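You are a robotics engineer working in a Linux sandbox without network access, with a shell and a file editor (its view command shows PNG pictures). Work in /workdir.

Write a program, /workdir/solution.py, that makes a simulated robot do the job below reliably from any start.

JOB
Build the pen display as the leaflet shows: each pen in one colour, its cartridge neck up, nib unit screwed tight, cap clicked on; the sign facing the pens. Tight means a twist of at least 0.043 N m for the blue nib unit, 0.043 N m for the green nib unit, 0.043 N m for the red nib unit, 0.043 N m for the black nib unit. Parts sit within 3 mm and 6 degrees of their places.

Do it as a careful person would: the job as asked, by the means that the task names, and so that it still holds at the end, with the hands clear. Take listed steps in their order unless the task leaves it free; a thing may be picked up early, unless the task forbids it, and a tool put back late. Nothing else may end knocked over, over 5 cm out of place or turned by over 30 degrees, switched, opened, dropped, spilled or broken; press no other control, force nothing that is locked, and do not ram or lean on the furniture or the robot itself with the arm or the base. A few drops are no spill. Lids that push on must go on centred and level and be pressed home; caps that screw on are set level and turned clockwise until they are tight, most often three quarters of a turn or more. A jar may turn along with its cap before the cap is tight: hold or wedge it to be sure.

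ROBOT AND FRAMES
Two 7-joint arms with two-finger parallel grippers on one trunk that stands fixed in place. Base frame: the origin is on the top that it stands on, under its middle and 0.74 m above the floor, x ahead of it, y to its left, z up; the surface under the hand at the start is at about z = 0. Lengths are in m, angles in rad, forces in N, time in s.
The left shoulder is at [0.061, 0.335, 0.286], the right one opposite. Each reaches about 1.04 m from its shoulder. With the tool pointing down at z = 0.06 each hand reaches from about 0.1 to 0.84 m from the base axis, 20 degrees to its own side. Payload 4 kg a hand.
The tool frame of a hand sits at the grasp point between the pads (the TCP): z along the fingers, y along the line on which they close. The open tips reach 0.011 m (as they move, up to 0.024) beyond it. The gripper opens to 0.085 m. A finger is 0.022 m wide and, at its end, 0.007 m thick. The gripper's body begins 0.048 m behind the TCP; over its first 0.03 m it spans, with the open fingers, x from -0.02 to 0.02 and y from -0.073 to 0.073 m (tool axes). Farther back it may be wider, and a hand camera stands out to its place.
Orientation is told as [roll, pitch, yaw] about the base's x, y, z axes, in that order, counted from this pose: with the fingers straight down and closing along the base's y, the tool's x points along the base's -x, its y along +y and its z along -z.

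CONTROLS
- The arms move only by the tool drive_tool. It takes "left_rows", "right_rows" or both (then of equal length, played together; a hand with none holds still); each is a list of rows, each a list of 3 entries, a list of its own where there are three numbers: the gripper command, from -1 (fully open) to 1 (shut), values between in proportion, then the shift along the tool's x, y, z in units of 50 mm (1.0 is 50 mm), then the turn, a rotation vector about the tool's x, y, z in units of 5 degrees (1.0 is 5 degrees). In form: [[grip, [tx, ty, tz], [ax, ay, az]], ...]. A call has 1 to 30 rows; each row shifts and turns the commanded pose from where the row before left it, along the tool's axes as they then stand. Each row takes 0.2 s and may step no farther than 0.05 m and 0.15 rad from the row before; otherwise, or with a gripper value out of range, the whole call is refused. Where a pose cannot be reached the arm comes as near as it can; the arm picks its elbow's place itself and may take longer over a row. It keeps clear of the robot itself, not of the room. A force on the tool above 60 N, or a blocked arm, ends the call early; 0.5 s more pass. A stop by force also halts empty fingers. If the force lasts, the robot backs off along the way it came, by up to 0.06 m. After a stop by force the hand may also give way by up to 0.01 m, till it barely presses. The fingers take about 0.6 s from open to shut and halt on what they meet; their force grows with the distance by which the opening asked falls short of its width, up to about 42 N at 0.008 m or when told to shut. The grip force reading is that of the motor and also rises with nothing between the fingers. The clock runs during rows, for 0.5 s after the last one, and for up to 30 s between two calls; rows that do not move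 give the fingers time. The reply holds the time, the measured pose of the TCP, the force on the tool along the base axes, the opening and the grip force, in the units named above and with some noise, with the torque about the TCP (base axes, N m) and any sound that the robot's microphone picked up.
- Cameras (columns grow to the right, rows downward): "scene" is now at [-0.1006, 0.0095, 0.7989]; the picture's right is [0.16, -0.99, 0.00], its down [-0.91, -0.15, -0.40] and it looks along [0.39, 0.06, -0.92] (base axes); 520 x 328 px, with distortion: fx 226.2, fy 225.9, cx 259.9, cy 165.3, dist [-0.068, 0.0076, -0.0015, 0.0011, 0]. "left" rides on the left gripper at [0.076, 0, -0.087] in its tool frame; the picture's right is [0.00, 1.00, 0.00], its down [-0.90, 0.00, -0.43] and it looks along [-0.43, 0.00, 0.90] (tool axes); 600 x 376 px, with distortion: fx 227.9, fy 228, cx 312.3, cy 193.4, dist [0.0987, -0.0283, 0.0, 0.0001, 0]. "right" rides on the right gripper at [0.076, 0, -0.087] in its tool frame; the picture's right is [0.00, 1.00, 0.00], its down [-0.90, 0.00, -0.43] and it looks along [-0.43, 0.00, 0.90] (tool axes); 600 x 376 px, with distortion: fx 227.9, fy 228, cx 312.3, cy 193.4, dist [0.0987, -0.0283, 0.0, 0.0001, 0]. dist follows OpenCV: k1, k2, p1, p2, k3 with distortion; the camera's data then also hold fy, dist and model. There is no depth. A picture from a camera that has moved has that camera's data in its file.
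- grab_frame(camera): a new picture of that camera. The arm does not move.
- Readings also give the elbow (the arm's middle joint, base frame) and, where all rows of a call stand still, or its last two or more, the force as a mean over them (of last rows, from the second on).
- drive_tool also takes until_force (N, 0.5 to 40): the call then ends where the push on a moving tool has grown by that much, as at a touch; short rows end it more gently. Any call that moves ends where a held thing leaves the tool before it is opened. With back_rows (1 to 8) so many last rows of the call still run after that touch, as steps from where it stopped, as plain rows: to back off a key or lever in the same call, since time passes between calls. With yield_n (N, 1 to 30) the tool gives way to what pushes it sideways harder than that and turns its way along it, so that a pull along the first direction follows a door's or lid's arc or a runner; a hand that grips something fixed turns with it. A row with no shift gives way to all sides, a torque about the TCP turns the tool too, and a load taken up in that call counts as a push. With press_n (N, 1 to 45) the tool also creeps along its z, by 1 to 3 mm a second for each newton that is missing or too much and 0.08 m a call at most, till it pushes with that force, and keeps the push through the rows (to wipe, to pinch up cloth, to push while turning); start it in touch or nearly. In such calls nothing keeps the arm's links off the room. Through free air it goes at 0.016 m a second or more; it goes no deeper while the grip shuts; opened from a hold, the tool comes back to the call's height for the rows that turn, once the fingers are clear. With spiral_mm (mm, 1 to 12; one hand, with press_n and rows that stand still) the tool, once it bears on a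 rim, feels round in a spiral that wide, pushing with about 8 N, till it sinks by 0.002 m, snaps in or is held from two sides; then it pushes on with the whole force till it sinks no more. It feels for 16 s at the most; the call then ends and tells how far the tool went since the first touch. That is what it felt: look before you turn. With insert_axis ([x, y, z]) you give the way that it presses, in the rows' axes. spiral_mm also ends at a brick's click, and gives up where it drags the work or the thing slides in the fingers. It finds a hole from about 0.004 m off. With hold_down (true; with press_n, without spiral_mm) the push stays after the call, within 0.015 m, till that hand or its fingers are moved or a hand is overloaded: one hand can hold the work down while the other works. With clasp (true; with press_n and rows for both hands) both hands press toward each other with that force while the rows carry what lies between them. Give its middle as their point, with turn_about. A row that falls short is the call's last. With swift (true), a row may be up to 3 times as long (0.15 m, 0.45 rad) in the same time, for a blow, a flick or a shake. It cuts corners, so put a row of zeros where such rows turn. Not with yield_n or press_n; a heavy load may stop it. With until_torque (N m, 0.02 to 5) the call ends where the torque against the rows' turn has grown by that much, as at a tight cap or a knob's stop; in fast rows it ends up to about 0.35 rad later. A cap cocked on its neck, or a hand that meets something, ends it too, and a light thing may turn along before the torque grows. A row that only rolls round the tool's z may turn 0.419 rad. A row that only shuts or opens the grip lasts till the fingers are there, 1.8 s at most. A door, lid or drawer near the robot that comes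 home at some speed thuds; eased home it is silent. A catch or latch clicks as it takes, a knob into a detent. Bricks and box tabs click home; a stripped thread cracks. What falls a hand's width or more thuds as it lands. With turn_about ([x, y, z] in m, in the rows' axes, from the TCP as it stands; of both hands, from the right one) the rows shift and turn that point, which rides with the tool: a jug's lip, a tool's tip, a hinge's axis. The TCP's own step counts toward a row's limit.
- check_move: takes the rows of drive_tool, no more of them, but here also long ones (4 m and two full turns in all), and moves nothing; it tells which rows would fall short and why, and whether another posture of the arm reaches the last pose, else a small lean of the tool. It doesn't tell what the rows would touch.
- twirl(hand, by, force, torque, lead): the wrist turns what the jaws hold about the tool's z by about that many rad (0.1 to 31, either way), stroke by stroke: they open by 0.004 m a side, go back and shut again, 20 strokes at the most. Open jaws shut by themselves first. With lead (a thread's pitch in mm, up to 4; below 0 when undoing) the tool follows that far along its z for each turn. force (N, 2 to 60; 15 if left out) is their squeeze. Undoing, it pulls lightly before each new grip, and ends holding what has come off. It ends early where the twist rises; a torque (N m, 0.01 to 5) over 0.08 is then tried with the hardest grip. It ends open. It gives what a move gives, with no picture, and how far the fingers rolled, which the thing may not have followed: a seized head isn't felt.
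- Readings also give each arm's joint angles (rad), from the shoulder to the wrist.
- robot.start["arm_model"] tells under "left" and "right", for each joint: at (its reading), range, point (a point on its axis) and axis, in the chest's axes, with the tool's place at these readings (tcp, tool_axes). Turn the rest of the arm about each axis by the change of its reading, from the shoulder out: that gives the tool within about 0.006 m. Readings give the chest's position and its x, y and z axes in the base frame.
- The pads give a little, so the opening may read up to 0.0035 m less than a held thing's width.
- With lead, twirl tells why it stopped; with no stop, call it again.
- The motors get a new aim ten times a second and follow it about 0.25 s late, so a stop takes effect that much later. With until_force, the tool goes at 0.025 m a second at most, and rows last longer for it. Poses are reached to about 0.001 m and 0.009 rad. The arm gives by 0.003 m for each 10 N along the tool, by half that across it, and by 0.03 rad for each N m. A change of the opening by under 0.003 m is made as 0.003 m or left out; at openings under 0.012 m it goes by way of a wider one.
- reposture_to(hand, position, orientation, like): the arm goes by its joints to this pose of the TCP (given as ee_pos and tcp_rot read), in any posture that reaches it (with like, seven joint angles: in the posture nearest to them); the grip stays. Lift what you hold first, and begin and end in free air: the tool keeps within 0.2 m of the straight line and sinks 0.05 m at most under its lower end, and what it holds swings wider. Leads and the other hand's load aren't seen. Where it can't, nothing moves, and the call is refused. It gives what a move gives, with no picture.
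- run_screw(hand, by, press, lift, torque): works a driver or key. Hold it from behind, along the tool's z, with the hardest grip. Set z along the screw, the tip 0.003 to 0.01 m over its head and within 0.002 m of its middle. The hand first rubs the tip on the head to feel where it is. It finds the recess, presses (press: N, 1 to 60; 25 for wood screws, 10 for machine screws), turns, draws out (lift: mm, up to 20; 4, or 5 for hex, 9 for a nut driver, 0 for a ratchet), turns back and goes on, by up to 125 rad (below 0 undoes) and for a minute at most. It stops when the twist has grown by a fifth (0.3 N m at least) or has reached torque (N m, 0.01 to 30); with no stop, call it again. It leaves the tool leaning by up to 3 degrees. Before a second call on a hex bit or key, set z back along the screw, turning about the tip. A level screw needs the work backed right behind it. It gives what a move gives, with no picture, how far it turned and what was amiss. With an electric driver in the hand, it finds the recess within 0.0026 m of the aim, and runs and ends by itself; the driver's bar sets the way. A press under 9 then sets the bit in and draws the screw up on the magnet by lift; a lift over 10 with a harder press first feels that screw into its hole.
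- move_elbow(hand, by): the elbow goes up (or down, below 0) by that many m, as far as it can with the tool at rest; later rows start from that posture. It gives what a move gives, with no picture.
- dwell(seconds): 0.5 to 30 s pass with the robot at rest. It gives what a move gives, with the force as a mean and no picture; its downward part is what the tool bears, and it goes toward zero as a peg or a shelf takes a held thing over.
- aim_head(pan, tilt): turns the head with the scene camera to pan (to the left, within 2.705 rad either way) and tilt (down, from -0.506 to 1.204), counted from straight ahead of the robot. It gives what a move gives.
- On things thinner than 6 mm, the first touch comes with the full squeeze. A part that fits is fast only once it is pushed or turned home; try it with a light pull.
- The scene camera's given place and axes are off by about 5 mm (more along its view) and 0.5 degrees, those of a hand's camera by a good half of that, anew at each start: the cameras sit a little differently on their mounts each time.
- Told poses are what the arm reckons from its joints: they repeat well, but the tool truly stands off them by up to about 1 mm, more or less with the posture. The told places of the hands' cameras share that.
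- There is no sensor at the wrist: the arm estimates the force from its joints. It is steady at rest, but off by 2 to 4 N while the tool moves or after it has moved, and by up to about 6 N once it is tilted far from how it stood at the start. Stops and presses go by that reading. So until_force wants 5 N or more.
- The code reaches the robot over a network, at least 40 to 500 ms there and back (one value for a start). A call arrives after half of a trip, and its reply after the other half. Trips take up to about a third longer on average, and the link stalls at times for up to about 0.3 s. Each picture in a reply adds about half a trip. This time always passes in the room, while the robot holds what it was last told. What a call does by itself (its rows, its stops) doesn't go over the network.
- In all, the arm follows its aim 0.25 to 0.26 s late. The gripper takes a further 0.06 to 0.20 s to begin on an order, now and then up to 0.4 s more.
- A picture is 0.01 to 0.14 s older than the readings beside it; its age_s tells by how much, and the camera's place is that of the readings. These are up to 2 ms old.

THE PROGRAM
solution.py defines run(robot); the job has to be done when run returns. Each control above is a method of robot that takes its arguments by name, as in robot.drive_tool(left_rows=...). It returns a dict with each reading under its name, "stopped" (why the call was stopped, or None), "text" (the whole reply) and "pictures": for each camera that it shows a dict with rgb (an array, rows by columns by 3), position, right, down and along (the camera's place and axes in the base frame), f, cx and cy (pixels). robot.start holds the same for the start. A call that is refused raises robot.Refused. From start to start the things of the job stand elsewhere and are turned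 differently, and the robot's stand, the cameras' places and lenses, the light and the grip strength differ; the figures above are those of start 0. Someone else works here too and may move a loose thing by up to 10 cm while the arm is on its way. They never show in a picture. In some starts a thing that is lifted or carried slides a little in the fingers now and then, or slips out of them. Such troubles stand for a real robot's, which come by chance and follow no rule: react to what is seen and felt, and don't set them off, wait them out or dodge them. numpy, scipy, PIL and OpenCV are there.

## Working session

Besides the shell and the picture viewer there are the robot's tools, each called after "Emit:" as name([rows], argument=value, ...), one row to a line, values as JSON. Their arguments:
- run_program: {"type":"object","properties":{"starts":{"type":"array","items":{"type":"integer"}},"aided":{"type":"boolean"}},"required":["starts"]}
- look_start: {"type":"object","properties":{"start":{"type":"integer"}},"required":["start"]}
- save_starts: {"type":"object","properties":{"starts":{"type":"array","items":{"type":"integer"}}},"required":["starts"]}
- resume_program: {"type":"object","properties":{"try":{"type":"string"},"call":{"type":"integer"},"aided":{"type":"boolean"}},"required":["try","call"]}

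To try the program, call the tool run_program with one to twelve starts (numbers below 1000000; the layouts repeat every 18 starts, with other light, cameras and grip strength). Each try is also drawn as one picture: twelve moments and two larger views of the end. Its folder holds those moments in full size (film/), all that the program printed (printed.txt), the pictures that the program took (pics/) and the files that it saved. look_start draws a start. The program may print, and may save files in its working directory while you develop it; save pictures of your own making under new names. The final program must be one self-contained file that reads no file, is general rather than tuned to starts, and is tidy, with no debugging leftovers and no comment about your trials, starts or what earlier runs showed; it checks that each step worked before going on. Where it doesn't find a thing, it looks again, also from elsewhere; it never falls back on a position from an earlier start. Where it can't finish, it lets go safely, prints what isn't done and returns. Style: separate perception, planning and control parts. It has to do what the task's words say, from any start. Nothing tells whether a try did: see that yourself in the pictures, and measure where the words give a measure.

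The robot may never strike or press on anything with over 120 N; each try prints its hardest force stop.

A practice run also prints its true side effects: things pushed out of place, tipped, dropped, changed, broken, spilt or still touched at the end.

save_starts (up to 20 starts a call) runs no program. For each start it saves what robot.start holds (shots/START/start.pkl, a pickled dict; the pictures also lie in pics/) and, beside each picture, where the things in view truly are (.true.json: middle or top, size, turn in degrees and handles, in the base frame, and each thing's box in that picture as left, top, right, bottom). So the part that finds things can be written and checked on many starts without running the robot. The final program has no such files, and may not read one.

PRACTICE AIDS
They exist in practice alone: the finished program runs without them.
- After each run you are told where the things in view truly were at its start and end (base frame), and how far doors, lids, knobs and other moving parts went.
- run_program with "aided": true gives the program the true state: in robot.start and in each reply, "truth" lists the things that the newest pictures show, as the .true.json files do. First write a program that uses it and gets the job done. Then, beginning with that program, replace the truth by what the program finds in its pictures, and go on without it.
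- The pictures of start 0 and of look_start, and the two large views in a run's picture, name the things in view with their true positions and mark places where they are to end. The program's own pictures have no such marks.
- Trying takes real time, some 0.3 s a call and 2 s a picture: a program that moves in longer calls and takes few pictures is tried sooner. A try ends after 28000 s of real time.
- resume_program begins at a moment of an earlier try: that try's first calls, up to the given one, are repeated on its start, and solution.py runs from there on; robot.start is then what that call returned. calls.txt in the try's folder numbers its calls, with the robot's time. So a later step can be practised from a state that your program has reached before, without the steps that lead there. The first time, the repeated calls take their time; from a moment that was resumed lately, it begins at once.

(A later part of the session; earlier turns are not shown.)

```bash
cd /workdir/dev/src; cat 20_views* 22_edges*
```

```text
# ======================================================================================================
# Perception
# ======================================================================================================

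@dataclass(eq=False)
class Thing:
    """A thing in the room. Its place is its pose on what carries it, if anything does; None while it isn't known."""
    name: str
    shape: Shape
    place: np.ndarray = None
    carrier: object = None
    kind: Kind = None
    colour: str = None
    last_seen: np.ndarray = None

    @property
    def pose(self):
        return self.place if self.carrier is None else self.carrier.pose @ self.place

    def put(self, pose, carrier=None):
        if pose is not None or self.place is not None:
            self.last_seen = transform(self.pose if pose is None else pose, self.shape.centre)
        self.place, self.carrier = pose if carrier is None else inverse(carrier.pose) @ pose, carrier

    @property
    def centre(self):
        return transform(self.pose, self.shape.centre)

    def clearance(self, points):
        return self.shape.clearance(transform(inverse(self.pose), points))

    def hides(self, eye, points, margin):
        rays, toward = unit(points - eye), self.centre - eye
        near = np.linalg.norm(np.cross(rays, toward), axis=1) < self.shape.radius + margin
        if near.any():
            local = inverse(self.pose)
            near[near] = self.shape.cast(transform(local, eye), transform(local, points[near]), margin)[1] < 1
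        return near


COLOURS = {'blue': (57, 80, 142), 'green': (54, 116, 64), 'red': (161, 50, 53), 'purple': (107, 60, 145),
           'orange': (187, 101, 30), 'gold': (170, 125, 45), 'teal': (40, 105, 115), 'wood': (213, 168, 121),
           'black': (55, 52, 50), 'white': (210, 205, 195), 'grey': (150, 150, 150)}


def balanced(image):
    """The image with its colour cast taken out and its grey surfaces, mostly the table, brought to one level."""
    pixels = image[::4, ::4].reshape(-1, 3)
    top = pixels.max(1)
    grey = pixels[(pixels.min(1) > 0.67 * top) & (top > 0.6 * np.median(top)) & (top < 250)]
    if len(grey) < 100:
        return image
    return image * np.float32(140 / np.median(grey.mean(1)) / np.median(grey / grey.mean(1, keepdims=True), axis=0))


def shade(image, material):
    levels = np.log(image + 8) - np.log(np.float32(COLOURS[material]) + 8)
    brightness = levels @ np.float32([1 / 3] * 3)
    tint = levels - brightness[..., None]
    return brightness * {'black': -0.6, 'white': 0.3}.get(material, 0) - np.sqrt((tint * tint) @ np.float32([1] * 3))


def likeness(image, material):
    """For each pixel, how much more it looks like a material than the table and the wood do."""
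    return shade(image, material) - shade(np.float32([COLOURS['grey'], COLOURS['wood']]), material).max()


def softened(difference):
    return difference / (np.abs(difference) + 0.1)


class Mount:
    """How a hand camera truly sits, against where the robot says it does."""

    def __init__(self):
        self.correction = np.eye(4)
        self.calibrated = False


class View:
    """A hand camera's picture, with the tools' poses and openings at that time; the first tool carries it."""

    def __init__(self, picture, mount, tools):
        self.told = pose_along(picture['position'], picture['along'], picture['right'])
        self.mount, self.tools = mount, tools
        self.focal = np.array([picture['f'], picture.get('fy', picture['f'])])
        self.middle = np.array([picture['cx'], picture['cy']])
        self.distortion = np.array(picture.get('dist', np.zeros(5)), float)
        self.image = balanced(cv2.GaussianBlur(picture['rgb'].astype(np.float32), (0, 0), 0.6))
        self.masks, self.maps = {}, {}

    @property
    def pose(self):
        return self.told @ self.mount.correction

    @property
    def eye(self):
        return origin(self.pose)

    def project(self, points):
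        local = transform(inverse(self.pose), points)
        flat = np.clip(local[..., :2] / np.maximum(local[..., 2:], 1e-4), -1.6, 1.6)
        x, y = flat[..., 0], flat[..., 1]
        k1, k2, p1, p2, k3 = self.distortion
        square = np.minimum(x * x + y * y, 2.6)
        gain = 1 + square * (k1 + square * (k2 + square * k3)) + 2 * p1 * y + 2 * p2 * x
        return (flat * gain[..., None] + square[..., None] * [p2, p1]) * self.focal + self.middle

    @property
    def open_mask(self):
        """The pixels that no gripper covers."""
        calibrated = self.mount.calibrated
        if calibrated not in self.masks:
            covered = np.zeros(self.image.shape[:2], np.uint8)
            for index, (tool, gap) in enumerate(self.tools):
                for piece in gripper(round(gap / MM)).pieces + (WRIST.pieces if index else []):
                    points = transform(tool, (piece.corners[:, None] + piece.corners[None]).reshape(-1, 3) / 2)
                    points = points[(points - self.eye) @ axis(self.pose) > 0.02]
                    if len(points) > 2:
                        cv2.fillConvexPoly(covered, cv2.convexHull(np.round(self.project(points)).astype(np.int32)), 1)
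            covered[[0, -1]] = covered[:, [0, -1]] = 1
            reach = 5 if calibrated else 25
            self.masks[calibrated] = 1 - cv2.dilate(covered, np.ones((reach, reach), np.uint8)).astype(np.float32)
        return self.masks[calibrated]

    def sees(self, points, others=(), margin=1.5 * MM):
        seen = sample(self.open_mask, self.project(points)) > 0.99
        for thing in others:
            seen[seen] = ~thing.hides(self.eye, points[seen], margin)
        return seen

    def likeness(self, material):
        if material not in self.maps:
            self.maps[material] = likeness(self.image, material)
        return self.maps[material]


def sample(image, pixels):
    """An image's values at any array of pixel positions; zero outside it."""
    flat = pixels.reshape(-1, 2).astype(np.float32)
    padded = np.zeros((len(flat) // 1024 + 1, 1024, 2), np.float32)
    padded.reshape(-1, 2)[:len(flat)] = flat
    values = cv2.remap(image, padded, None, cv2.INTER_LINEAR)
    return values.reshape(-1, *image.shape[2:])[:len(flat)].reshape(pixels.shape[:-1] + image.shape[2:])


def contrast(inner, outer, beyond):
    """For each edge, a mix of red, green and blue that is high on its inner side and blind to shadows outside."""
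    inside = unit(np.reshape([COLOURS[name] for name in inner], (-1, 3)))
    outside = unit(np.reshape([COLOURS.get(name, seen) for name, seen in zip(outer, beyond)], (-1, 3)))
    outside[inner == 'wood'] = unit(COLOURS['grey'])
    lighter = np.isin(inner, ('white', 'grey')) * (outer == '') + 1.0 * (outer == 'black') - 1.0 * (inner == 'black')
    return unit(inside - outside * np.sum(inside * outside, axis=1, keepdims=True) + lighter[:, None] * 0.4)


@dataclass
class Edges:
    """Model points on edges, how far off the picture shows each edge, and how that changes as the point moves."""
    points: np.ndarray
    slopes: np.ndarray
    offsets: np.ndarray
    found: np.ndarray

    def rows(self, pivot):
        return np.c_[self.slopes, np.cross(self.points - pivot, self.slopes)]

    def weights(self, reach):
        weights = self.found / (1 + (self.offsets / max(0.5, reach / 4)) ** 2)
        return weights / (0.4 ** 2 * (1 + weights.sum() / 60))


def measure_edges(view, shape, pose, reach, others):
    """Looks for a shape's edges within so many pixels of where a pose puts them."""
    eye = transform(inverse(pose), view.eye)
    pixel = np.linalg.norm(eye - shape.centre) / view.focal[0]
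    points, across, inner, outer = shape.outline(eye, 0.7 * pixel)
    points, across = transform(pose, points), across @ pose[:3, :3].T
    seen = view.sees(points, others)
    points, across, inner, outer = points[seen], across[seen], inner[seen], outer[seen]
    pixels = view.project(points)
    jacobian = (view.project(points[:, None] + 1e-5 * np.eye(3)) - pixels[:, None]) / 1e-5
    along = np.einsum('nk,nkj->nj', np.cross(across, points - view.eye), jacobian)
    normals = unit(along[:, ::-1] * [1, -1])
    normals *= np.sign(np.einsum('nk,nkj,nj->n', across, jacobian, normals))[:, None]
    steps = np.arange(-reach - 1, reach + 1.01, 0.5)
    profiles = sample(view.image, pixels[:, None] + steps[:, None] * normals[:, None])
    levels = np.einsum('nsc,nc->ns', profiles, contrast(inner, outer, profiles[:, -1]))
    drops, steps = levels[:, :-2] - levels[:, 2:], steps[1:-1]
    peaks = (drops[:, 1:-1] >= drops[:, :-2]) & (drops[:, 1:-1] >= drops[:, 2:])
    merit = np.where(peaks, drops[:, 1:-1], 0) * np.exp(-0.5 * (steps[1:-1] / reach) ** 2)
    best, index = merit.argmax(1) + 1, np.arange(len(points))
    before, peak, after = (drops[index, best + k] for k in (-1, 0, 1))
    offsets = steps[best] + 0.25 * np.clip((after - before) / np.maximum(2 * peak - before - after, 1e-6), -1, 1)
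    return Edges(points, np.einsum('nkj,nj->nk', jacobian, normals), offsets, merit.max(1, initial=0) > 3)


def nudged(pose, pivot, change):
    return shift(pivot + change[:3]) @ turn(change[3:]) @ shift(-pivot) @ pose


def slack(sideways, upward, tilt, yaw):
    """Standard deviations of a pose, from millimetres and degrees."""
    return np.array([sideways * MM, sideways * MM, upward * MM, tilt * DEG, tilt * DEG, yaw * DEG])


ON_TABLE = slack(30, 0.3, 0.05, 20)


def fit(views, shape, pose, sigmas, others=(), reaches=(4, 2.5, 1.5, 1.5), frames=None):
    """Refines a pose on the edges in some views; gives it and the share of the edges that agree.

    With frames, one for each view, the pose is counted in the frame and the shape moves with it.
    """
    frames = frames or [np.eye(4)] * len(views)
    pivot, change, agreeing = transform(pose, shape.centre), np.zeros(6), []
    for reach in reaches:
        normal, pull = np.diag(sigmas ** -2.0), -change / sigmas ** 2
        agreeing = []
        for view, frame in zip(views, frames):
            edges = measure_edges(view, shape, frame @ nudged(pose, pivot, change), reach, others)
            rows = edges.rows(transform(frame, pivot + change[:3])) @ np.kron(np.eye(2), frame[:3, :3])
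            weighted = rows.T * edges.weights(reach)
            normal, pull = normal + weighted @ rows, pull + weighted @ edges.offsets
            agreeing += list(edges.found & (np.abs(edges.offsets) < 1))
        change = change + np.linalg.solve(normal, pull)
    return nudged(pose, pivot, change), sum(agreeing) / max(len(agreeing), 12)


def calibrate(mount, views, stands):
    """Fits the camera's mount and the stand's pose together, given the stand's pose as each view has it."""
    sigmas = np.r_[slack(30, 0.5, 0.05, 20), slack(4, 4, 0.5, 0.5)]
    measured = [measure_edges(view, STAND, stand, 1.5, ()) for view, stand in zip(views, stands)]
    in_camera = [inverse(view.pose) @ stand for view, stand in zip(views, stands)]
    start, first = mount.correction, shift(origin(stands[0]) * [1, 1, 0]) @ turn(Z * yaw_of(stands[0]))
    change = np.zeros(12)
    for _ in range(4):
        normal, pull = np.diag(sigmas ** -2.0), -change / sigmas ** 2
        joint = nudged(first, origin(first), change[:6])
        for view, edges, stand, relative in zip(views, measured, stands, in_camera):
            as_seen = transform(stand @ inverse(relative) @ inverse(view.pose) @ joint @ inverse(stand), edges.points)
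            rows = np.c_[edges.rows(origin(first)), -edges.rows(view.eye) @ np.kron(np.eye(2), view.pose[:3, :3])]
            weighted = rows.T * edges.weights(1.5)
            normal = normal + weighted @ rows
            pull = pull + weighted @ (edges.offsets + np.sum(edges.slopes * (edges.points - as_seen), axis=1))
        change = change + np.linalg.solve(normal, pull)
        mount.correction = start @ nudged(np.eye(4), np.zeros(3), change[6:])
    return nudged(first, origin(first), change[:6])


MAP_STEP = 3 * MM
MAP_X, MAP_Y = np.arange(0, 0.78, MAP_STEP), np.arange(-0.81, 0.66, MAP_STEP)


def map_points(height):
    x, y = np.meshgrid(MAP_X, MAP_Y, indexing='ij')
    return np.stack([x, y, np.full_like(x, height)], axis=-1)


def edge_map(views, height, mix):
    """The mean direction of the steps in brightness or colour on a level plane, as a vector for each map cell."""
    points = map_points(height)
    total, count = np.zeros(points.shape[:2] + (2,), np.float32), np.zeros(points.shape[:2], np.float32)
    for view in views:
        pixels = view.project(points)
        seen = cv2.erode(sample(view.open_mask, pixels), np.ones((3, 3)))
        level = cv2.GaussianBlur(sample(view.image, pixels) @ np.float32(mix), (0, 0), 0.7)
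        slope = np.stack(np.gradient(level), axis=-1)
        total += slope / np.hypot(np.linalg.norm(slope, axis=-1), 7)[..., None] * seen[..., None]
        count += seen
    return cv2.GaussianBlur(total / (count[..., None] + 0.5), (0, 0), 0.8)


def match_marks(views, shape, yaws, count=3):
    """The poses on the table at which a shape's level marks best match the pictures, with scores, the best first."""
    points, along = shape.edges[:2]
    level = (np.abs(along[:, 2]) < 0.01) & (points[:, 2] < 0.1)
    points, inward = points[level], np.cross(Z, along[level])
    heights, layers = np.unique(points[:, 2].round(4), return_inverse=True)
    mix = contrast(shape.materials[:1], shape.materials[-1:], [COLOURS['grey']])[0]
    maps = np.concatenate([edge_map(views, height, mix) for height in heights], axis=-1)
    half = int(np.linalg.norm(points[:, :2], axis=1).max() / MAP_STEP) + 1
    maps = np.pad(maps, ((half, half), (half, half), (0, 0))).transpose(2, 0, 1).copy()
    best, best_yaw = np.full((len(MAP_X), len(MAP_Y)), -np.inf), np.zeros((len(MAP_X), len(MAP_Y)))
    for yaw in yaws:
        cells = np.round(transform(turn(Z * yaw), points) / MAP_STEP).astype(int) + half
        score = np.zeros(best.shape, np.float32)
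        for (i, j, _), layer, direction in zip(cells, layers, transform(turn(Z * yaw), inward) / len(points)):
            for k in (0, 1):
                score = cv2.scaleAdd(maps[2 * layer + k, i:i + len(MAP_X), j:j + len(MAP_Y)], direction[k], score)
        best_yaw[score > best] = yaw
        best = np.maximum(best, score)
    peaks = sorted(map(tuple, np.argwhere(best == ndimage.maximum_filter(best, 25))), key=lambda cell: -best[cell])
    return [(shift([MAP_X[i], MAP_Y[j], 0]) @ turn(Z * best_yaw[i, j]), float(best[i, j])) for i, j in peaks[:count]]
```

```bash
cd /workdir/dev/src; cat 24_parts* 28_scene*
```

```text
def evidence(views, shape, pose, others=(), least_seen=0.5):
    """How clearly the pictures show a shape's edges at a pose, each with the right colour inside; up to 1."""
    total, weight, whole = 0.0, 0.0, 1e-6
    for view in views:
        eye = transform(inverse(pose), view.eye)
        pixel = np.linalg.norm(eye - shape.centre) / view.focal[0]
        points, across, inner, outer = shape.outline(eye, 0.7 * pixel)
        seen = view.sees(transform(pose, points), others)
        pixels = view.project(transform(pose, [points - 1.2 * pixel * across, points + 1.2 * pixel * across]))
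        for material in set(inner):
            for beyond in set(outer[inner == material]):
                group = (inner == material) & (outer == beyond)
                inside, outside = sample(view.likeness(material), pixels[:, group & seen])
                size = np.sqrt(group.sum())
                total += softened(inside - outside).sum() / size
                weight, whole = weight + len(inside) / size, whole + size
    return float(total / max(weight, least_seen * whole))


def resemblance(views, kind, colour, ends, axes, reach):
    """A quick estimate of the evidence for a part in many placements, given by their lower ends and axes."""
    def step(material, inside, outside):
        inner, outer = sample(view.likeness(material or colour), view.project(np.array([inside, outside])))
        return softened(inner - outer)

    def surface(height, angle, margin=0.0):
        radius = np.maximum(kind.radius(height) + margin, 0)
        return ends + height * axes + radius * (np.cos(angle) * front + np.sin(angle) * side)

    total = 0
    for view in views:
        toward = view.eye - ends - kind.length / 2 * axes
        side = unit(np.cross(axes, toward))
        front = np.cross(side, axes)
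        gap = max(reach, 1.1 * np.linalg.norm(toward[0]) / view.focal[0])
        rising = np.sum(toward * axes, axis=1, keepdims=True) > 0
        score, weight = 0, 0
        for low, high, _, _, material in kind.profile:
            heights = (low + midpoints(high - low, 9) * (high - low))[:, None, None] * MM
            sides = np.array([step(material, surface(heights, angle, -gap), surface(heights, angle, gap))
                              for angle in (-np.pi / 2, np.pi / 2)])
            share = np.sqrt(high - low) * (2 if material and colour == 'black' else 1)
            score, weight = score + share * (sides.mean((0, 1)) + sides.min(0).mean(0)) / 2, weight + share
            if material:
                angles = np.array([-0.9, 0, 0.9])[:, None, None]
                inside = surface((low + high) / 2 * MM, angles)
                for height in (low * MM - gap, high * MM + gap):
                    if 0 < height < kind.length:
                        steps = step(material, inside, surface(height, angles))
                        score, weight = score + 2.5 * (steps.mean(0) + steps.min(0)), weight + 5
        for height, sign, material in ((0, -1, kind.profile[0][4]), (kind.length - 1e-5, 1, kind.profile[-1][4])):
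            rim = np.array([surface(height, angle + np.pi * (rising == (sign > 0))) for angle in (-0.7, 0, 0.7)])
            outward = sign * gap * unit(np.cross(toward, side))
            score, weight = score + 3 * step(material, rim - outward, rim + outward).mean(0), weight + 3
        total = total + score / weight
    return total / len(views)


def colour_spots(views, colour, others, count=8):
    """The places low over the table where the pictures agree on a small patch of a colour, the clearest first."""
    heights = np.array([7, 14, 21, 30, 42, 56]) * MM
    maps = []
    for height in heights:
        total, weight = 0, 0.4
        for view in views:
            pixels = view.project(map_points(height))
            seen, level = sample(view.open_mask, pixels), sample(view.likeness(colour), pixels)
            level = cv2.GaussianBlur(np.where(seen > 0.99, np.maximum(level, 0.15 * level), 2), (0, 0), 0.8)
            patches = cv2.morphologyEx(level, cv2.MORPH_TOPHAT, np.ones((15, 15)))
            total, weight = total + seen * np.minimum(patches, 0.6), weight + seen
        maps.append(cv2.GaussianBlur(total / weight, (0, 0), 1.5))
    maps = np.array(maps)
    cells = np.argwhere((maps == ndimage.maximum_filter(maps, (11, 9, 9))) & (maps > 0.04))
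    spots = np.c_[MAP_X[cells[:, 1]], MAP_Y[cells[:, 2]], heights[cells[:, 0]]][np.argsort(-maps[tuple(cells.T)])]
    for thing in others:
        spots = spots[thing.clearance(spots) > (-6 * MM if thing.shape is BOARD else 4 * MM if thing.kind else 1 * MM)]
    return spots[:count]


def views_of_spot(views, spot, others, count=5):
    """The nearest views that show a place and its surroundings."""
    around = spot + np.array([0 * X, X, -X, Y, -Y]) * 0.02
    clear = [view for view in views if view.sees(around).all() and view.sees(spot[None], others, 0)[0]]
    return sorted(clear, key=lambda view: np.linalg.norm(view.eye - spot))[:count]


def directions(tilts, yaws):
    return np.stack(np.broadcast_arrays(np.sin(tilts) * np.cos(yaws), np.sin(tilts) * np.sin(yaws), np.cos(tilts)), -1)


class Ground:
    """The heights of the table and of the furniture on it around a spot."""

    def __init__(self, spot, things):
        self.corner = spot[:2] - 0.08
        cells = np.stack(np.meshgrid(np.arange(80), np.arange(80)), -1).reshape(-1, 2)
        points, eye = np.c_[self.corner + cells * 2 * MM, np.zeros(len(cells))], spot * [1, 1, 0] + 10 * Z
        shares = [thing.shape.cast(*(transform(inverse(thing.pose), p) for p in (eye, points)))[1]
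                  for thing in things if thing.shape in (STAND, RACK, BOARD)]
        self.heights = np.float32(10 * (1 - np.min(shares + [np.ones(len(cells))], axis=0))).reshape(80, 80)

    def lowest(self, kind, places, tilts, yaws):
        """The height of a part's middle where it is let down, at each of these places and in these directions."""
        along, down = directions(tilts, yaws), directions(tilts + np.pi / 2, yaws)
        heights = np.unique(np.r_[np.linspace(0, kind.length, 6), [section[1] * MM for section in kind.profile]] - 1e-5)
        rims = np.array([(height - kind.length / 2) * along + kind.radius(height) * down for height in heights])
        return (sample(self.heights, (places + rims[..., :2] - self.corner) / (2 * MM)) - rims[..., 2]).max(0)

    def resting(self, kind, places, yaws):
        """The tilt at which a part comes to lie at each place, and the height of its middle."""
        tilts = np.arange(63, 127, 4.5) * DEG
        heights = self.lowest(kind, places, tilts[:, None], yaws)
        return tilts[heights.argmin(0)], heights.min(0)


def guesses(kind, spot, ground, random):
    """Placements to begin a search with, lying, upright and leaning: rows of x, y, yaw, tilt and lift."""
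    yaws, along, across = np.mgrid[0:2 * np.pi:10 * DEG, -0.4:0.41:0.07, -3:4].reshape(3, -1)
    places = spot[:2] + (along * kind.length * np.array([np.cos(yaws), np.sin(yaws)])
                         + across * 3.3 * MM * np.array([-np.sin(yaws), np.cos(yaws)])).T
    lying = np.c_[places, yaws, ground.resting(kind, places, yaws)[0], 0 * yaws]
    upright = np.mgrid[-7:8, -7:8, 0:3, :1, :1].reshape(5, -1).T * [2.5 * MM, 2.5 * MM, 120 * DEG, 0, 0]
    upright[:, :2] += spot[:2]
    leaning = random.permutation(lying)[:400] + random.normal(0, [0, 0, 0, 30 * DEG, 6 * MM], (400, 5))
    return np.vstack([lying, upright, leaning])


def placements(views, kind, colour, spot, ground):
    """A few different poses of a part near a spot, with their scores, from a random search that favours rest."""
    random = np.random.default_rng(0)
    tries = guesses(kind, spot, ground, random)
    for spread, reach, families in ((2, 3.5, 24), (1.6, 2.7, 16), (1.2, 2, 10), (0.8, 1.6, 6), (0.5, 1.3, 4), (0, 1.2, 4)):
        places, yaws, tilts, lifts = tries[:, :2], tries[:, 2], tries[:, 3], np.abs(tries[:, 4])
        axes, heights = directions(tilts, yaws), ground.lowest(kind, places, tilts, yaws) + lifts
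        ends = np.c_[places, heights] - kind.length / 2 * axes
        unrest = np.minimum(np.abs(heights - ground.resting(kind, places, yaws)[1]), lifts + 0.03 * np.abs(tilts))
        scores = resemblance(views, kind, colour, ends, axes, reach * MM) - 0.15 * np.tanh(unrest / (8 * MM))
        left, best = np.argsort(-scores), []
        while len(left) and len(best) < families:
            best.append(left[0])
            apart = [np.linalg.norm(end[left] - end[left[0]], axis=1) for end in (ends, ends + kind.length * axes)]
            left = left[np.maximum(*apart) > 6 * MM]
        best = list(dict.fromkeys(best + [np.argmax(scores - np.abs(tilts))]))
        if scores[best[0]] < 0.1:
            break
        children = np.repeat(tries[best], 400 // len(best), axis=0)
        noise = random.normal(0, spread, children.shape) * [MM, MM, 3 * DEG, 1.5 * DEG, 0.4 * MM]
        tries = np.vstack([tries[best], children + noise])
    return [(pose_along(ends[i], axes[i], heading(yaws[i] + np.pi / 2)), float(scores[i])) for i in best]


LYING, STANDING = slack(2, 1, 4, 6), slack(2, 0.7, 0.3, 4)
FAINT, CLEAR = 0.25, 0.5


def colour_lead(views, part, pose, others):
    """By how much the middle of a pen part looks more like its own colour than like that of any other pen."""
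    heights = [low + share * (high - low) for low, high, *_, material in part.kind.profile if not material
               for share in midpoints(high - low, 3)]
    points = transform(pose, np.outer(heights, Z) * MM)
    seen = np.vstack([sample(view.image, view.project(points[view.sees(points, others, 0)])) for view in views])
    if not len(seen):
        return 0.0
    leads = {colour: 0.06 if colour == 'black' else np.percentile(likeness(seen, colour), 65) for colour in PENS}
    return leads.pop(part.colour) - max(leads.values())


def weighed(views, part, pose, sigmas, others, reaches=(2, 1.5)):
    """A pose of a part fitted to the pictures, and a score up to 1 for how clearly it is seen there."""
    pose = fit(views, part.shape, pose, sigmas, others, reaches)[0]
    lead = colour_lead(views, part, pose, others) if part.colour in PENS else 0
    doubt = lead * (2 if part.kind in (BARREL, CARTRIDGE) else 5)
    return pose, float(evidence(views, part.shape, pose, others) * np.clip(1 + doubt, 0.4, 1))


def match_part(views, part, spot, others):
    """The best pose for a loose part near a spot, and its score."""
    options = placements(views, part.kind, part.colour, spot, Ground(spot, others))
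    matches = [(options[0][0], 0.0)]
    for pose, rough in options:
        upright = axis(pose)[2] > np.cos(12 * DEG)
        if rough > max(0.1, options[0][1] - (0.3 if upright else 0.15)):
            start = shift(origin(pose) + (axis(pose) - Z) * part.kind.length / 2) if upright else pose
            pose, score = weighed(views, part, start, STANDING if upright else LYING, others)
            matches.append((pose, score if upright else min(score + 0.1, 0.7 * score + 0.3 * rough)))
    return max(matches, key=lambda match: match[1])


def overlap(part, pose, other, other_pose):
    """Whether two parts at these poses would run through each other."""
    core = transform(pose, np.outer(np.linspace(0.1, 0.9, 9), part.kind.length * Z))
    return other.shape.clearance(transform(inverse(other_pose), core)).min() < 1 * MM


def share_out(options):
    """The best choice among the matches of several parts in which no two of them overlap."""
    lists = [[(None, FAINT, None)] + sorted(matches, key=lambda match: -match[1])[:4] for matches in options.values()]
    for choice in sorted(itertools.product(*lists), key=lambda choice: -sum(match[1] for match in choice)):
        found = {part: match for part, match in zip(options, choice) if match[0] is not None}
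        if not any(overlap(a, found[a][0], b, found[b][0]) for a, b in itertools.combinations(found, 2)):
            return found
    return {}


FACING_ROBOT = np.arange(-130, -49, 2) * DEG
LEAST_MATCH = {STAND: 0.36, LEAFLET: 0.45, RACK: 0.45, BOARD: 0.4, TRAY: 0.12}
ANY_HEIGHT = slack(8, 4, 0.3, 3)


def footprint(shape, pose):
    corners = rectangle(shape.low[0], shape.high[0], shape.low[1], shape.high[1], 0)
    return np.float32(transform(pose, corners)[:, :2] / MM)


class Scene:
    """What is known of the things on the table. A part that the stand carries is in its place in the display."""

    def __init__(self):
        self.stand, self.leaflet, self.rack, self.board, self.tray = self.furniture = [
            Thing('stand', STAND), Thing('leaflet', LEAFLET), Thing('rack', RACK), Thing('peg board', BOARD),
            Thing('tray', TRAY)]
        self.parts = [Thing(f'{colour} {kind.name}', kind.shape(colour), kind=kind, colour=colour)
                      for kind in LEAFLET_STEPS for colour in kind.colours]
        self.things = self.furniture + self.parts + [Thing('mast', MAST, np.eye(4))]
        self.delivered = set()

    def known(self, *besides):
        return [thing for thing in self.things if thing.place is not None and thing not in besides]

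    def loose(self):
        """The parts that are known to lie or stand about."""
        return [part for part in self.parts if part.place is not None and part.carrier is None]

    def part(self, kind, colour):
        return next(part for part in self.parts if part.kind is kind and part.colour == colour)

    def seat(self, part):
        """Where a part belongs. A pen is built up on its barrel, as that stands in its hole."""
        if part.kind in (CARTRIDGE, NIB, CAP):
            return self.part(BARREL, part.colour).pose @ shift(Z * (part.kind.seat - STAND_FLOOR))
        if part.kind is SIGN:
            return self.stand.pose @ shift(SIGN_SLOT + STAND_FLOOR * Z) @ turn(-90 * DEG * Z)
        return self.stand.pose @ shift({**PEN_HOLES, **INK_WELLS}[part.colour] + STAND_FLOOR * Z)

    def find_furniture(self, thing, views):
        """Looks for a piece of furniture anywhere in the views, or near where it was."""
        yaws = np.arange(0, 360, 3) * DEG if thing is self.stand else FACING_ROBOT
        taken = [footprint(other.shape, other.pose) for other in self.known(thing) if other in self.furniture]
        for pose, score in match_marks(views, thing.shape, yaws, 12):
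            shared = sum(cv2.intersectConvexConvex(footprint(thing.shape, pose), other)[0] for other in taken)
            near = thing.place is None or distance(pose, thing.pose) < 0.16
            if score > LEAST_MATCH[thing.shape] and shared * MM ** 2 < 0.002 and near:
                thing.put(fit(views, thing.shape, pose, ON_TABLE, self.known(thing))[0])
                return True
        return False

    def follow(self, thing, views):
        """Corrects the pose of a piece of furniture by new views; False if they don't show it."""
        others, sigmas = self.known(thing), ANY_HEIGHT if thing is self.stand else ON_TABLE
        level = shift(origin(thing.pose) * [1, 1, 0]) @ turn(Z * yaw_of(thing.pose))
        pose, agreeing = fit(views, thing.shape, level, sigmas, others, (5, 3, 2, 1.5, 1.5))
        if agreeing < 0.5 and self.find_furniture(thing, views):
            pose, agreeing = fit(views, thing.shape, thing.pose, sigmas, others)
        note('follow', thing.name, agreeing, (origin(pose) - origin(level)) / MM)  # DEV
        if agreeing >= 0.5:
            thing.put(pose)
        return agreeing >= 0.5

    def follow_barrel(self, colour, view):
        """Corrects how a barrel stands in its hole."""
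        barrel = self.part(BARREL, colour)
        pose, agreeing = fit([view], barrel.shape, barrel.pose, slack(0.5, 0.2, 0.4, 1), self.known(barrel), (2, 1.5, 1.5))
        note('barrel', agreeing, (transform(pose, 0.086 * Z) - transform(barrel.pose, 0.086 * Z)) / MM)  # DEV
        if agreeing > 0.5:
            barrel.put(pose, self.stand)

    def calibrate(self, mount, views):
        """Calibrates a camera on the stand; False, with nothing changed, unless the views then agree on its pose."""
        before, pose, others = mount.correction, self.stand.pose, self.known(self.stand)
        for reaches in ((10, 8, 6, 4, 2.5, 1.5, 1.5), (4, 2.5, 1.5, 1.5), (2, 1.5)):
            showing = [view for view in views if view.sees(transform(pose, STAND.edges[0])).mean() > 0.55]
            fits = {view: fit([view], STAND, pose, slack(8, 6, 0.4, 3), others, reaches) for view in showing}
            stands = {view: stand for view, (stand, agreeing) in fits.items() if agreeing > 0.55}
            if len(stands) < 3:
                break
            pose = calibrate(mount, list(stands), list(stands.values()))
        spread = max((distance(stand, pose) for stand in stands.values()), default=0)
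        note('calibrate', len(stands), len(showing), spread / MM, origin(mount.correction) / MM)  # DEV
        if len(stands) < 3 or spread > 2 * MM:
            mount.correction = before
            return False
        mount.calibrated = True
        self.stand.put(pose)
        return True

    def usual_places(self, part):
        """The poses in which such a part is kept, or was last put, each with what carries it there."""
        on_rack = {SIGN: [shift(RACK_SLOT + RACK_FLOOR * Z) @ turn(side * 90 * DEG * Z) for side in (-1, 1)],
                   BARREL: [shift(hole + RACK_FLOOR * Z) for hole in ROWS[0]],
                   CARTRIDGE: [shift(hole + RACK_FLOOR * Z) for hole in ROWS[1]]}
        places = [(self.rack.pose @ place, self.rack) for place in on_rack.get(part.kind, ())]
        if part.kind is CAP:
            places += [(self.board.pose @ shift(peg + BOARD_TOP * Z), None) for row in ROWS for peg in row]
        if part in self.delivered:
            places.append((self.seat(part), self.stand))
        return places

    def find(self, parts, views, anywhere=True):
        """Looks for parts where they are kept and, if asked, all over the table. Black comes last: shadows mimic it."""
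        for part in parts:
            part.put(None)
        for colour in (*INKS, *SIGN.colours, *PENS):
            options, others = {part: [] for part in parts if part.colour == colour}, self.known()
            for part, matches in options.items():
                for pose, carrier in self.usual_places(part):
                    near = views_of_spot(views, transform(pose, part.kind.length * Z), others)
                    if len(near) > 1 and not any(overlap(part, pose, other, other.pose) for other in others
                                                 if other.kind and other.carrier is not self.stand):
                        matches.append((*weighed(near, part, pose, STANDING, others, (3, 2, 1.5)), carrier))
            found = share_out(options)
            for spot in self.spots(views, colour) if anywhere and options and SIGN.colours != (colour,) else ():
                if len(found) == len(options) and min(match[1] for match in found.values()) > CLEAR:
                    break
                near = views_of_spot(views, spot, others)
                for part, matches in options.items() if len(near) > 1 else ():
                    matches.append((*match_part(near, part, spot, others), None))
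                found = share_out(options)
            for part, (pose, score, carrier) in found.items():
                note('found', part.name, score, part_error(part, pose))  # DEV
                part.put(pose, carrier)

    def spots(self, views, colour):
        if colour != 'black':
            return colour_spots(views, colour, self.known(), 8)
        black, gold = (colour_spots(views, name, self.known(), 16) for name in ('black', 'gold'))
        return np.vstack([black[:6], gold[:6], black[6:]])

    def confirm(self, part, views):
        """Corrects the pose of a part by near views; forgets it and gives False if the last one doesn't show it."""
        others = self.known(part)
        if part.carrier or part.kind.flats and axis(part.pose)[2] > 0.9:
            pose = fit(views, part.shape, part.pose, STANDING, others)[0]
            score = evidence(views, part.shape, pose, others)
        else:
            pose, score = match_part(views, part, part.centre, others)
        there = score > FAINT and evidence(views[-1:], part.shape, pose, others, 0.3) > 0.15
        note('confirm', part.name, score, there, part_error(part, pose))  # DEV
        part.put(pose if there else None, part.carrier if there else None)
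        return there

    def review(self, centre, views, besides, radius=0.09):
        """Brings up to date what lies around a place that the views show."""
        for thing in (self.stand, self.rack, self.board):
            if thing.place is not None and thing.clearance(centre[None])[0] < radius / 2:
                self.follow(thing, views)
        moved = []
        for part in self.loose():
            others = self.known(part)
            if part is not besides and np.linalg.norm(part.centre - centre) < radius and all(
                    view.sees(part.centre[None], others)[0] for view in views):
                if weighed(views, part, part.pose, LYING, others)[1] < 0.2:
                    moved.append(part)
        self.find(moved, views)

    def seated(self, part, views):
        """The pose in which the views show a part at its seat or standing higher in it; None if they don't."""
        others, seat = self.known(part), self.seat(part)
        raised = np.arange(0, part.kind.entry - part.kind.seat + 1 * MM, 4 * MM) if len(views) > 1 else [0]
        matches = [(pose := fit(views, part.shape, seat @ shift(Z * height), slack(0.5, 3, 1, 1), others)[0],
                    evidence(views, part.shape, pose, others, 0.25) - 0.03 * (height > 0)) for height in raised]
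        pose, score = max(matches, key=lambda match: match[1])
        note('seated', part.name, score, origin(inverse(seat) @ pose) / MM, angle_between(axis(pose), Z) / DEG)  # DEV
        return pose if score > FAINT else None


IN_FINGERS = np.array([3 * MM, 0.5 * MM, 3 * MM, 0.4 * DEG, 8 * DEG, 0.5 * DEG])
ACROSS_FINGERS = np.array([0.5 * MM, 2 * MM, 2 * MM, 4 * DEG, 0.5 * DEG, 0.5 * DEG])


def centred(place):
    """A place in the fingers as their grip makes it: midway between the pads and, unless clearly askew, along them."""
    along = axis(place) if abs(axis(place)[1]) > 1.5 * DEG else axis(place) * [1, 0, 1]
    length = (15 * MM * Z - origin(place)) @ axis(place)
    pads = (origin(place) + length * axis(place)) * [1, 0, 1]
    return pose_along(pads - length * unit(along), along, place[:3, 0])


def fit_held(views, tools, part, sigmas):
    """A part's place in the fingers, from views and the tool's pose in each, and its score; slides are looked for."""
    random, best = np.random.default_rng(0), (part.place, -1.0)
    starts = [part.place @ shift(Z * slide * MM) for slide in (0, -5, 5, -10, 10)]
    starts += [nudged(part.place, np.zeros(3), random.normal(0, 2 * sigmas)) for _ in range(40)]
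    for attempt, start in enumerate(starts):
        if attempt >= 5 and best[1] > 0.4:
            break
        place = fit(views, part.shape, start, sigmas, reaches=(6, 4, 2.5, 1.5, 1.5), frames=tools)[0]
        score = np.mean([evidence([view], part.shape, tool @ place, least_seen=0.15) for view, tool in zip(views, tools)])
        best = max(best, (place, float(score) - 0.02 * (attempt > 0)), key=lambda match: match[1])
    return best


def confirm_held(part, view):
    """Corrects a part's sideways place in the fingers by the hand's own camera; False if it seems to have slid."""
    tool = part.carrier.pose
    place = fit([view], part.shape, part.place, IN_FINGERS * [1, 2, 0.2, 3, 1, 1], (), (5, 3, 2, 1.5), [tool])[0]
    seen, expected = (view.project(transform(pose, part.shape.pieces[0].bottom)) for pose in (tool @ place, part.pose))
    across_end = seen[seen[:, 1].argmin()] + [[0, 1.5], [0, -1.5]]
    end = max(-np.diff(sample(view.likeness(material), across_end))[0] for material in part.shape.materials[:2])
    note('own view', softened(end), (seen - expected).mean(0), place_change(part.place, place))  # DEV
    if np.abs((seen - expected).mean(0)).max() > 3 or softened(end) < 0.2:
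        return False
    part.place = shift((origin(place) - origin(part.place)) * Y) @ part.place
    return True
```

```bash
cd /workdir/dev/src; cat 40_kin* 42_routes* 50_control*
```

```text
# ======================================================================================================
# Planning
# ======================================================================================================

class Arm:
    """The kinematics of one arm."""

    def __init__(self, model, chest):
        self.rest = np.array(model['at'])
        self.low, self.high = np.array(model['range']).T
        self.points = np.array(model['point']) + chest
        self.axes = unit(model['axis'])
        self.skews = np.array([skew(direction) for direction in self.axes])
        tool_x, _, tool_z = model['tool_axes']
        self.tool = pose_along(np.array(model['tcp']) + chest, tool_z, tool_x)
        self.shoulder = self.points[1]
        self.upper, self.fore = np.linalg.norm(self.points[[3, 5]] - self.points[[1, 3]], axis=1)
        self.hand = np.linalg.norm(origin(self.tool) - self.points[5])
        self.nearest = np.sqrt(self.upper ** 2 + self.fore ** 2 + 2 * self.upper * self.fore * np.cos(self.high[3]))

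    def forward(self, joints):
        """The tool's pose, and a point and the direction of each joint's axis."""
        angles = (joints - self.rest)[:, None, None]
        turns = np.eye(3) + np.sin(angles) * self.skews + (1 - np.cos(angles)) * self.skews @ self.skews
        steps = np.tile(np.eye(4), (7, 1, 1))
        steps[:, :3, :3] = turns
        steps[:, :3, 3] = self.points - np.einsum('nij,nj->ni', turns, self.points)
        frames = np.array(list(itertools.accumulate(steps, np.matmul)))
        points = np.einsum('nij,nj->ni', frames[:, :3, :3], self.points) + frames[:, :3, 3]
        return frames[-1] @ self.tool, points, np.einsum('nij,nj->ni', frames[:, :3, :3], self.axes)

    def track(self, joints, goal):
        """The joints after a small move to the goal, made with the least joint motion; None if it falls short."""
        free = np.ones(7)
        for _ in range(8):
            tool, points, axes = self.forward(joints)
            error = np.r_[origin(goal) - origin(tool), np.cross(tool[:3, :3].T, goal[:3, :3].T).sum(0) / 2]
            if np.abs(error).max() < 0.5 * MM:
                return joints
            jacobian = np.vstack([np.cross(axes, origin(tool) - points).T, axes.T]) * free
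            wanted = joints + jacobian.T @ np.linalg.solve(jacobian @ jacobian.T + 1e-6 * np.eye(6), error)
            joints = np.clip(wanted, self.low + 0.02, self.high - 0.02)
            free = free * (joints == wanted)
        return None

    def follow(self, joints, poses):
        """The joints at each pose of a path; None if the arm can't follow it."""
        postures = []
        for pose in poses:
            ahead = self.track(joints, pose)
            if ahead is None or np.abs(ahead - joints).max() > 0.6:
                return None
            postures.append(joints := ahead)
        return postures

    def highest_elbow(self, wrist):
        reach = np.linalg.norm(wrist - self.shoulder)
        toward = (wrist - self.shoulder) / reach
        along = np.clip((self.upper ** 2 - self.fore ** 2 + reach ** 2) / (2 * reach), -self.upper, self.upper)
        return self.shoulder + along * toward + np.sqrt(self.upper ** 2 - along ** 2) * unit(Z - toward[2] * toward)

    def lean(self, joints):
        """The angle by which the elbow stands off its highest place."""
        _, points, _ = self.forward(joints)
        toward = points[5] - self.shoulder
        return angle_between(np.cross(toward, points[3] - self.shoulder), np.cross(toward, Z))

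    def ease(self, tool):
        """How far a pose lies within the arm's reach with its elbow up, in metres; negative outside."""
        wrist = origin(tool) - self.hand * axis(tool)
        span = wrist - self.shoulder
        reach = np.linalg.norm(span)
        bend = angle_between(wrist - self.highest_elbow(wrist), axis(tool))
        return min(reach - self.nearest - 0.015, self.upper + self.fore - 0.015 - reach,
                   np.linalg.norm(span[:2]) - 0.14, (self.high[5] - 0.12 - bend) * 0.2)


def interpolate(start, goal, step=0.045, turn_step=0.14, winding=0):
    """Poses along a straight line; the tool's z swings the short way, and a winding adds a full roll about it."""
    tilt = swing(axis(start), axis(goal))
    roll = yaw_of(inverse(turn(tilt) @ start) @ goal) + 2 * np.pi * winding
    count = int(max(1, np.ceil(distance(start, goal) / step), np.ceil(np.hypot(np.linalg.norm(tilt), roll) / turn_step)))
    poses = []
    for part in np.arange(1, count + 1) / count:
        pose = turn(tilt * part) @ start @ turn(Z * roll * part)
        pose[:3, 3] = origin(start) + part * (origin(goal) - origin(start))
        poses.append(pose)
    return poses


def looking(eye, target, top):
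    """The tool's pose that aims its camera from the eye at the target, the picture's top toward a direction."""
    along = np.asarray(target, float) - eye
    return pose_along(eye, along, np.cross(along, top)) @ inverse(CAMERA_IN_TOOL)


MARGIN = 12 * MM
TRAVEL_FLOOR = 80 * MM


@functools.cache
def tool_points(gap_mm, fine):
    """Points all over the gripper and the wrist, in the tool's frame; if fine, they lie densely on the fingers."""
    fingers = gripper(gap_mm).hull(3 * MM) if fine else np.zeros((0, 3))
    return np.vstack([fingers[fingers[:, 2] > -10 * MM], gripper(gap_mm).hull(14 * MM), WRIST.hull(25 * MM)])


def swept(poses, points):
    return np.vstack([transform(pose, points) for pose in poses])


def clearances(points, things, reach):
    """The distance of each point from the nearest thing, but no more than the reach."""
    low, high, room = points.min(0), points.max(0), np.full(len(points), reach)
    for thing in things:
        centre = thing.centre
        if np.linalg.norm(centre - np.clip(centre, low, high)) < thing.shape.radius + reach:
            local = transform(inverse(thing.pose), points)
            near = np.all((local > thing.shape.low - reach) & (local < thing.shape.high + reach), axis=1)
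            room[near] = np.minimum(room[near], thing.shape.clearance(local[near]))
    return room


def clearance(points, things, reach):
    return clearances(points, things, reach).min()


def arm_things(hand):
    """A hand's gripper and arm as obstacles."""
    shoulder, elbow, wrist = hand.arm.forward(hand.joints)[1][[1, 3, 5]]
    return [Thing('gripper', gripper(round(hand.gap / MM)), hand.pose), Thing('wrist', WRIST, hand.pose),
            *(Thing('limb', LIMB, pose_along(a, b - a, X + Y)) for a, b in ((shoulder, elbow), (elbow, wrist)))]


def ways(start, goal, home):
    """Paths between two poses, the shortest first: straight, over the top, or by the arm's home, each way round."""
    paths = []
    for winding in (0, 1, -1):
        paths.append(interpolate(start, goal, winding=winding))
        for height in (0.15, 0.2, 0.26, 0.33):
            top, over = (shift(Z * max(0, height - origin(pose)[2])) @ pose for pose in (start, goal))
            if distance(start, top) + distance(goal, over) > 0.015:
                paths.append(joined(start, top) + interpolate(top, over, winding=winding) + joined(over, goal))
        for there in (0, 1, -1):
            paths.append(joined(start, top) + interpolate(top, home, winding=there)
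                         + interpolate(home, over, winding=winding) + joined(over, goal))
    return sorted(paths, key=len)


def joined(start, goal):
    return interpolate(start, goal, 0.04) if distance(start, goal) > 1 * MM else []


def plan_route(hand, goal, then, things):
    """The cost and the poses of a free way to a goal from which the arm can go on through some more poses."""
    start, rival = hand.pose, arm_things(hand.other)
    body = tool_points(round(hand.gap / MM), False)
    if hand.held:
        body = np.vstack([body, transform(hand.held.place, hand.held.shape.hull(14 * MM))])
    if clearance(transform(goal, body), things + rival, MARGIN) < MARGIN:
        return None
    onward = [pose for a, b in zip([goal, *then], then) for pose in interpolate(a, b)]
    best = None
    for path in ways(start, goal, hand.home):
        if best and len(path) > best[0]:
            break
        dense = [pose for a, b in zip([start] + path, path) for pose in interpolate(a, b, 0.024, 0.1)]
        rising = [np.abs(pose - start)[:2].max() < 1e-6 and pose[2, 3] > start[2, 3] for pose in dense]
        dense = dense[rising.index(False) if False in rising else -1:]
        midway = [pose for pose in dense if min(np.hypot(*(pose - end)[:2, 3]) for end in (start, goal)) > 0.04]
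        if midway and swept(midway, body)[:, 2].min() < TRAVEL_FLOOR:
            continue
        postures = hand.arm.follow(hand.joints, path + onward)
        if postures is None or clearance(swept(dense, body), things + rival, MARGIN) < MARGIN * 0.8:
            continue
        limbs = np.vstack([np.linspace(*hand.arm.forward(joints)[1][[3, 5]], 6) for joints in postures[::3]])
        if clearance(limbs, things + rival, 0.06) == 0.06:
            strain = np.abs(postures[len(path) - 1][[0, 2, 4]]).max()
            cost = len(path) + 20 * max(hand.arm.lean(postures[-1]) - 0.3, 0) + 25 * max(strain - 1.3, 0)
            best = min(best or (cost, path), (cost, path), key=lambda route: route[0])
    return best


def awkwardness(hand, tool):
    """A rough cost of going to a pose; infinite where the arm can't take it with its elbow up."""
    outward = origin(tool) - hand.arm.hand * axis(tool) - hand.arm.shoulder
    roll = angle_between(outward * [1, 1, 0], tool[:3, 0] * [1, 1, 0])
    if hand.arm.ease(tool) < 0 or roll > 165 * DEG:
        return np.inf
    return (0.4 * np.linalg.norm(rotation_of(inverse(hand.pose) @ tool)) + 1.5 * max(roll - 120 * DEG, 0)
            + 20 * max(0.04 - hand.arm.ease(tool), 0))


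def outlooks(hand, target, things, height, seen_from=()):
    """Poses from which a hand's camera sees a place from above, from another side than before; the best first."""
    options = []
    for side, lean, more in itertools.product(np.arange(0, 360, 30) * DEG, (0.07, 0.02), (0, 0.05, 0.1)):
        eye = target + lean * heading(side) + (height + more) * Z
        tool = looking(eye, target, heading(side))
        hidden = any(thing.hides(eye, target[None] + 0.01 * Z, 0)[0] for thing in things
                     if thing.clearance(target[None])[0] > 5 * MM)
        alike = max((0.1 - np.linalg.norm((eye - other)[:2]) for other in seen_from), default=0)
        options.append((awkwardness(hand, tool) + 20 * more + 10 * (0.07 - lean) + 3 * hidden + 50 * max(alike, 0), tool))
    return [tool for cost, tool in sorted(options, key=lambda option: option[0]) if cost < np.inf]


# ======================================================================================================
# Control
# ======================================================================================================

TOOL_DOWN = np.diag([-1.0, 1, -1])
EMPTY_GAP = 1.2 * MM
ELBOW_UP = [0, 0.3, 0, 1.7, 0, 1.1, 0]


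class Setback(Exception):
    """A step didn't work out. What is known is up to date, and the work can be taken up again from there."""


class Hand:
    """One arm with its gripper and camera: its readings and its elementary moves."""

    def __init__(self, robot, readings, name):
        self.robot, self.readings, self.name = robot, readings, name
        self.side = 1 if name == 'left' else -1
        self.arm = Arm(readings['arm_model'][name], np.array(readings['chest position']))
        self.home = pose_along([0.33, self.side * 0.3, 0.36], -Z, X)
        self.parking = pose_along([0.27, self.side * 0.56, 0.36], -Z, heading(self.side * 30 * DEG))
        self.mount, self.command, self.held, self.other, self.heard = Mount(), -1.0, None, None, ''

    @property
    def pose(self):
        pose = shift(self.readings[self.name + '_ee_pos'])
        pose[:3, :3] = Rotation.from_euler('xyz', self.readings[self.name + '_tcp_rot']).as_matrix() @ TOOL_DOWN
        return pose

    @property
    def joints(self):
        return np.array(self.readings[self.name + '_joint angles'])

    @property
    def gap(self):
        return float(np.clip(self.readings[self.name + '_finger_gap'], 0, OPEN_GAP))

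    def call(self, control, **arguments):
        """Calls the robot, and notices if a part has left either hand meanwhile."""
        reply = getattr(self.robot, control)(**arguments)
        self.readings.update(reply)
        self.heard += str(reply.get('heard', ''))
        note_reply(self, control, reply)  # DEV
        for hand in (self, self.other):
            if hand.held and hand.gap < EMPTY_GAP:
                part, hand.held = hand.held, None
                part.put(None)
                raise Setback(f'the {part.name} slipped out of the fingers')
        return reply

    def drive(self, rows, **options):
        return self.call('drive_tool', **{self.name + '_rows': rows}, **options)

    def move(self, poses, **options):
        """Drives through the poses; gives the reason if the move was stopped on the way."""
        for first in range(0, len(poses), 30):
            chunk = poses[first:first + 30]
            previous = poses[first - 1] if first else self.pose
            steps = [inverse(a) @ b for a, b in zip([previous] + chunk, chunk)]
            rows = [[self.command, (origin(s) / 0.05).tolist(), (rotation_of(s) / (5 * DEG)).tolist()] for s in steps]
            stopped = self.drive(rows, **options)['stopped']
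            if stopped:
                return stopped
        return None

    def line(self, goal, step=0.03, **options):
        return self.move(interpolate(self.pose, goal, step), **options)

    def off(self, goal):
        """How far the tool stands off a pose, a degree counting as a millimetre."""
        return max(distance(self.pose, goal), np.linalg.norm(rotation_of(inverse(goal) @ self.pose)) / DEG * MM)

    def settle(self, goal, way=-Z):
        """Comes up to a pose nearby in ever shorter moves the same way, which keeps the joints' friction the same."""
        for back in (22 * MM, 11 * MM, 4 * MM, 0):
            if self.line(shift(-way * back) @ goal, 0.02, **({'until_force': 15} if back < 10 * MM else {})):
                raise Setback(f'the {self.name} hand met something')
            note('   settle', (origin(self.pose) - origin(goal) + way * back) / MM, rotation_of(self.pose @ inverse(goal)) / DEG)  # DEV
        if self.off(goal) > 3 * MM:
            raise Setback(f'the {self.name} hand fell short')

    def feel(self, goal, force=6):
        """Goes slowly toward a pose; True if it touched something on the way."""
        return bool(self.line(goal, 2.5 * MM, until_force=force))

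    def rise(self, height):
        self.line(shift(Z * height) @ self.pose, 0.02)

    def withdraw(self, length=STAND_OFF):
        self.line(self.pose @ shift(-Z * length), 0.02)

    def wait(self, rows, **options):
        return self.drive([[self.command, [0, 0, 0], [0, 0, 0]]] * rows, **options)

    def open(self, gap):
        """Lets go of whatever the hand holds and sets its opening; at zero it grips."""
        self.held, command = None, float(np.clip(1 - 2 * gap / OPEN_GAP, -1, 1))
        if command != self.command:
            self.command = command
            self.wait(1)

    def view(self):
        self.call('dwell', seconds=0.5)
        picture = self.robot.grab_frame(camera=self.name)['pictures'][self.name]
        return View(picture, self.mount, [(hand.pose, hand.gap) for hand in (self, self.other)])

    def travel(self, goal, things, then=()):
        """Goes to a pose on a way that is free of the things; False if there is none."""
        route = plan_route(self, goal, list(then), things)
        if route is None:
            return False
        if self.move(route[1]) or self.off(goal) > 10 * MM:
            self.go_home()
            raise Setback(f'the {self.name} arm did not get where it was sent')
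        if self.arm.lean(self.joints) > 0.5:
            self.call('move_elbow', hand=self.name, by=0.3)
        return True

    def go_home(self):
        """Brings the arm back to its usual posture by its joints, high over the table."""
        self.rise(max(0.3 - origin(self.pose)[2], 0.02))
        orientation = Rotation.from_matrix(self.home[:3, :3] @ TOOL_DOWN).as_euler('xyz')
        try:
            self.call('reposture_to', hand=self.name, position=origin(self.home).tolist(),
                      orientation=orientation.tolist(), like=ELBOW_UP)
        except self.robot.Refused:
            self.line(pose_along(origin(self.home), -Z, self.pose[:3, 0] + 0.1 * X))
```

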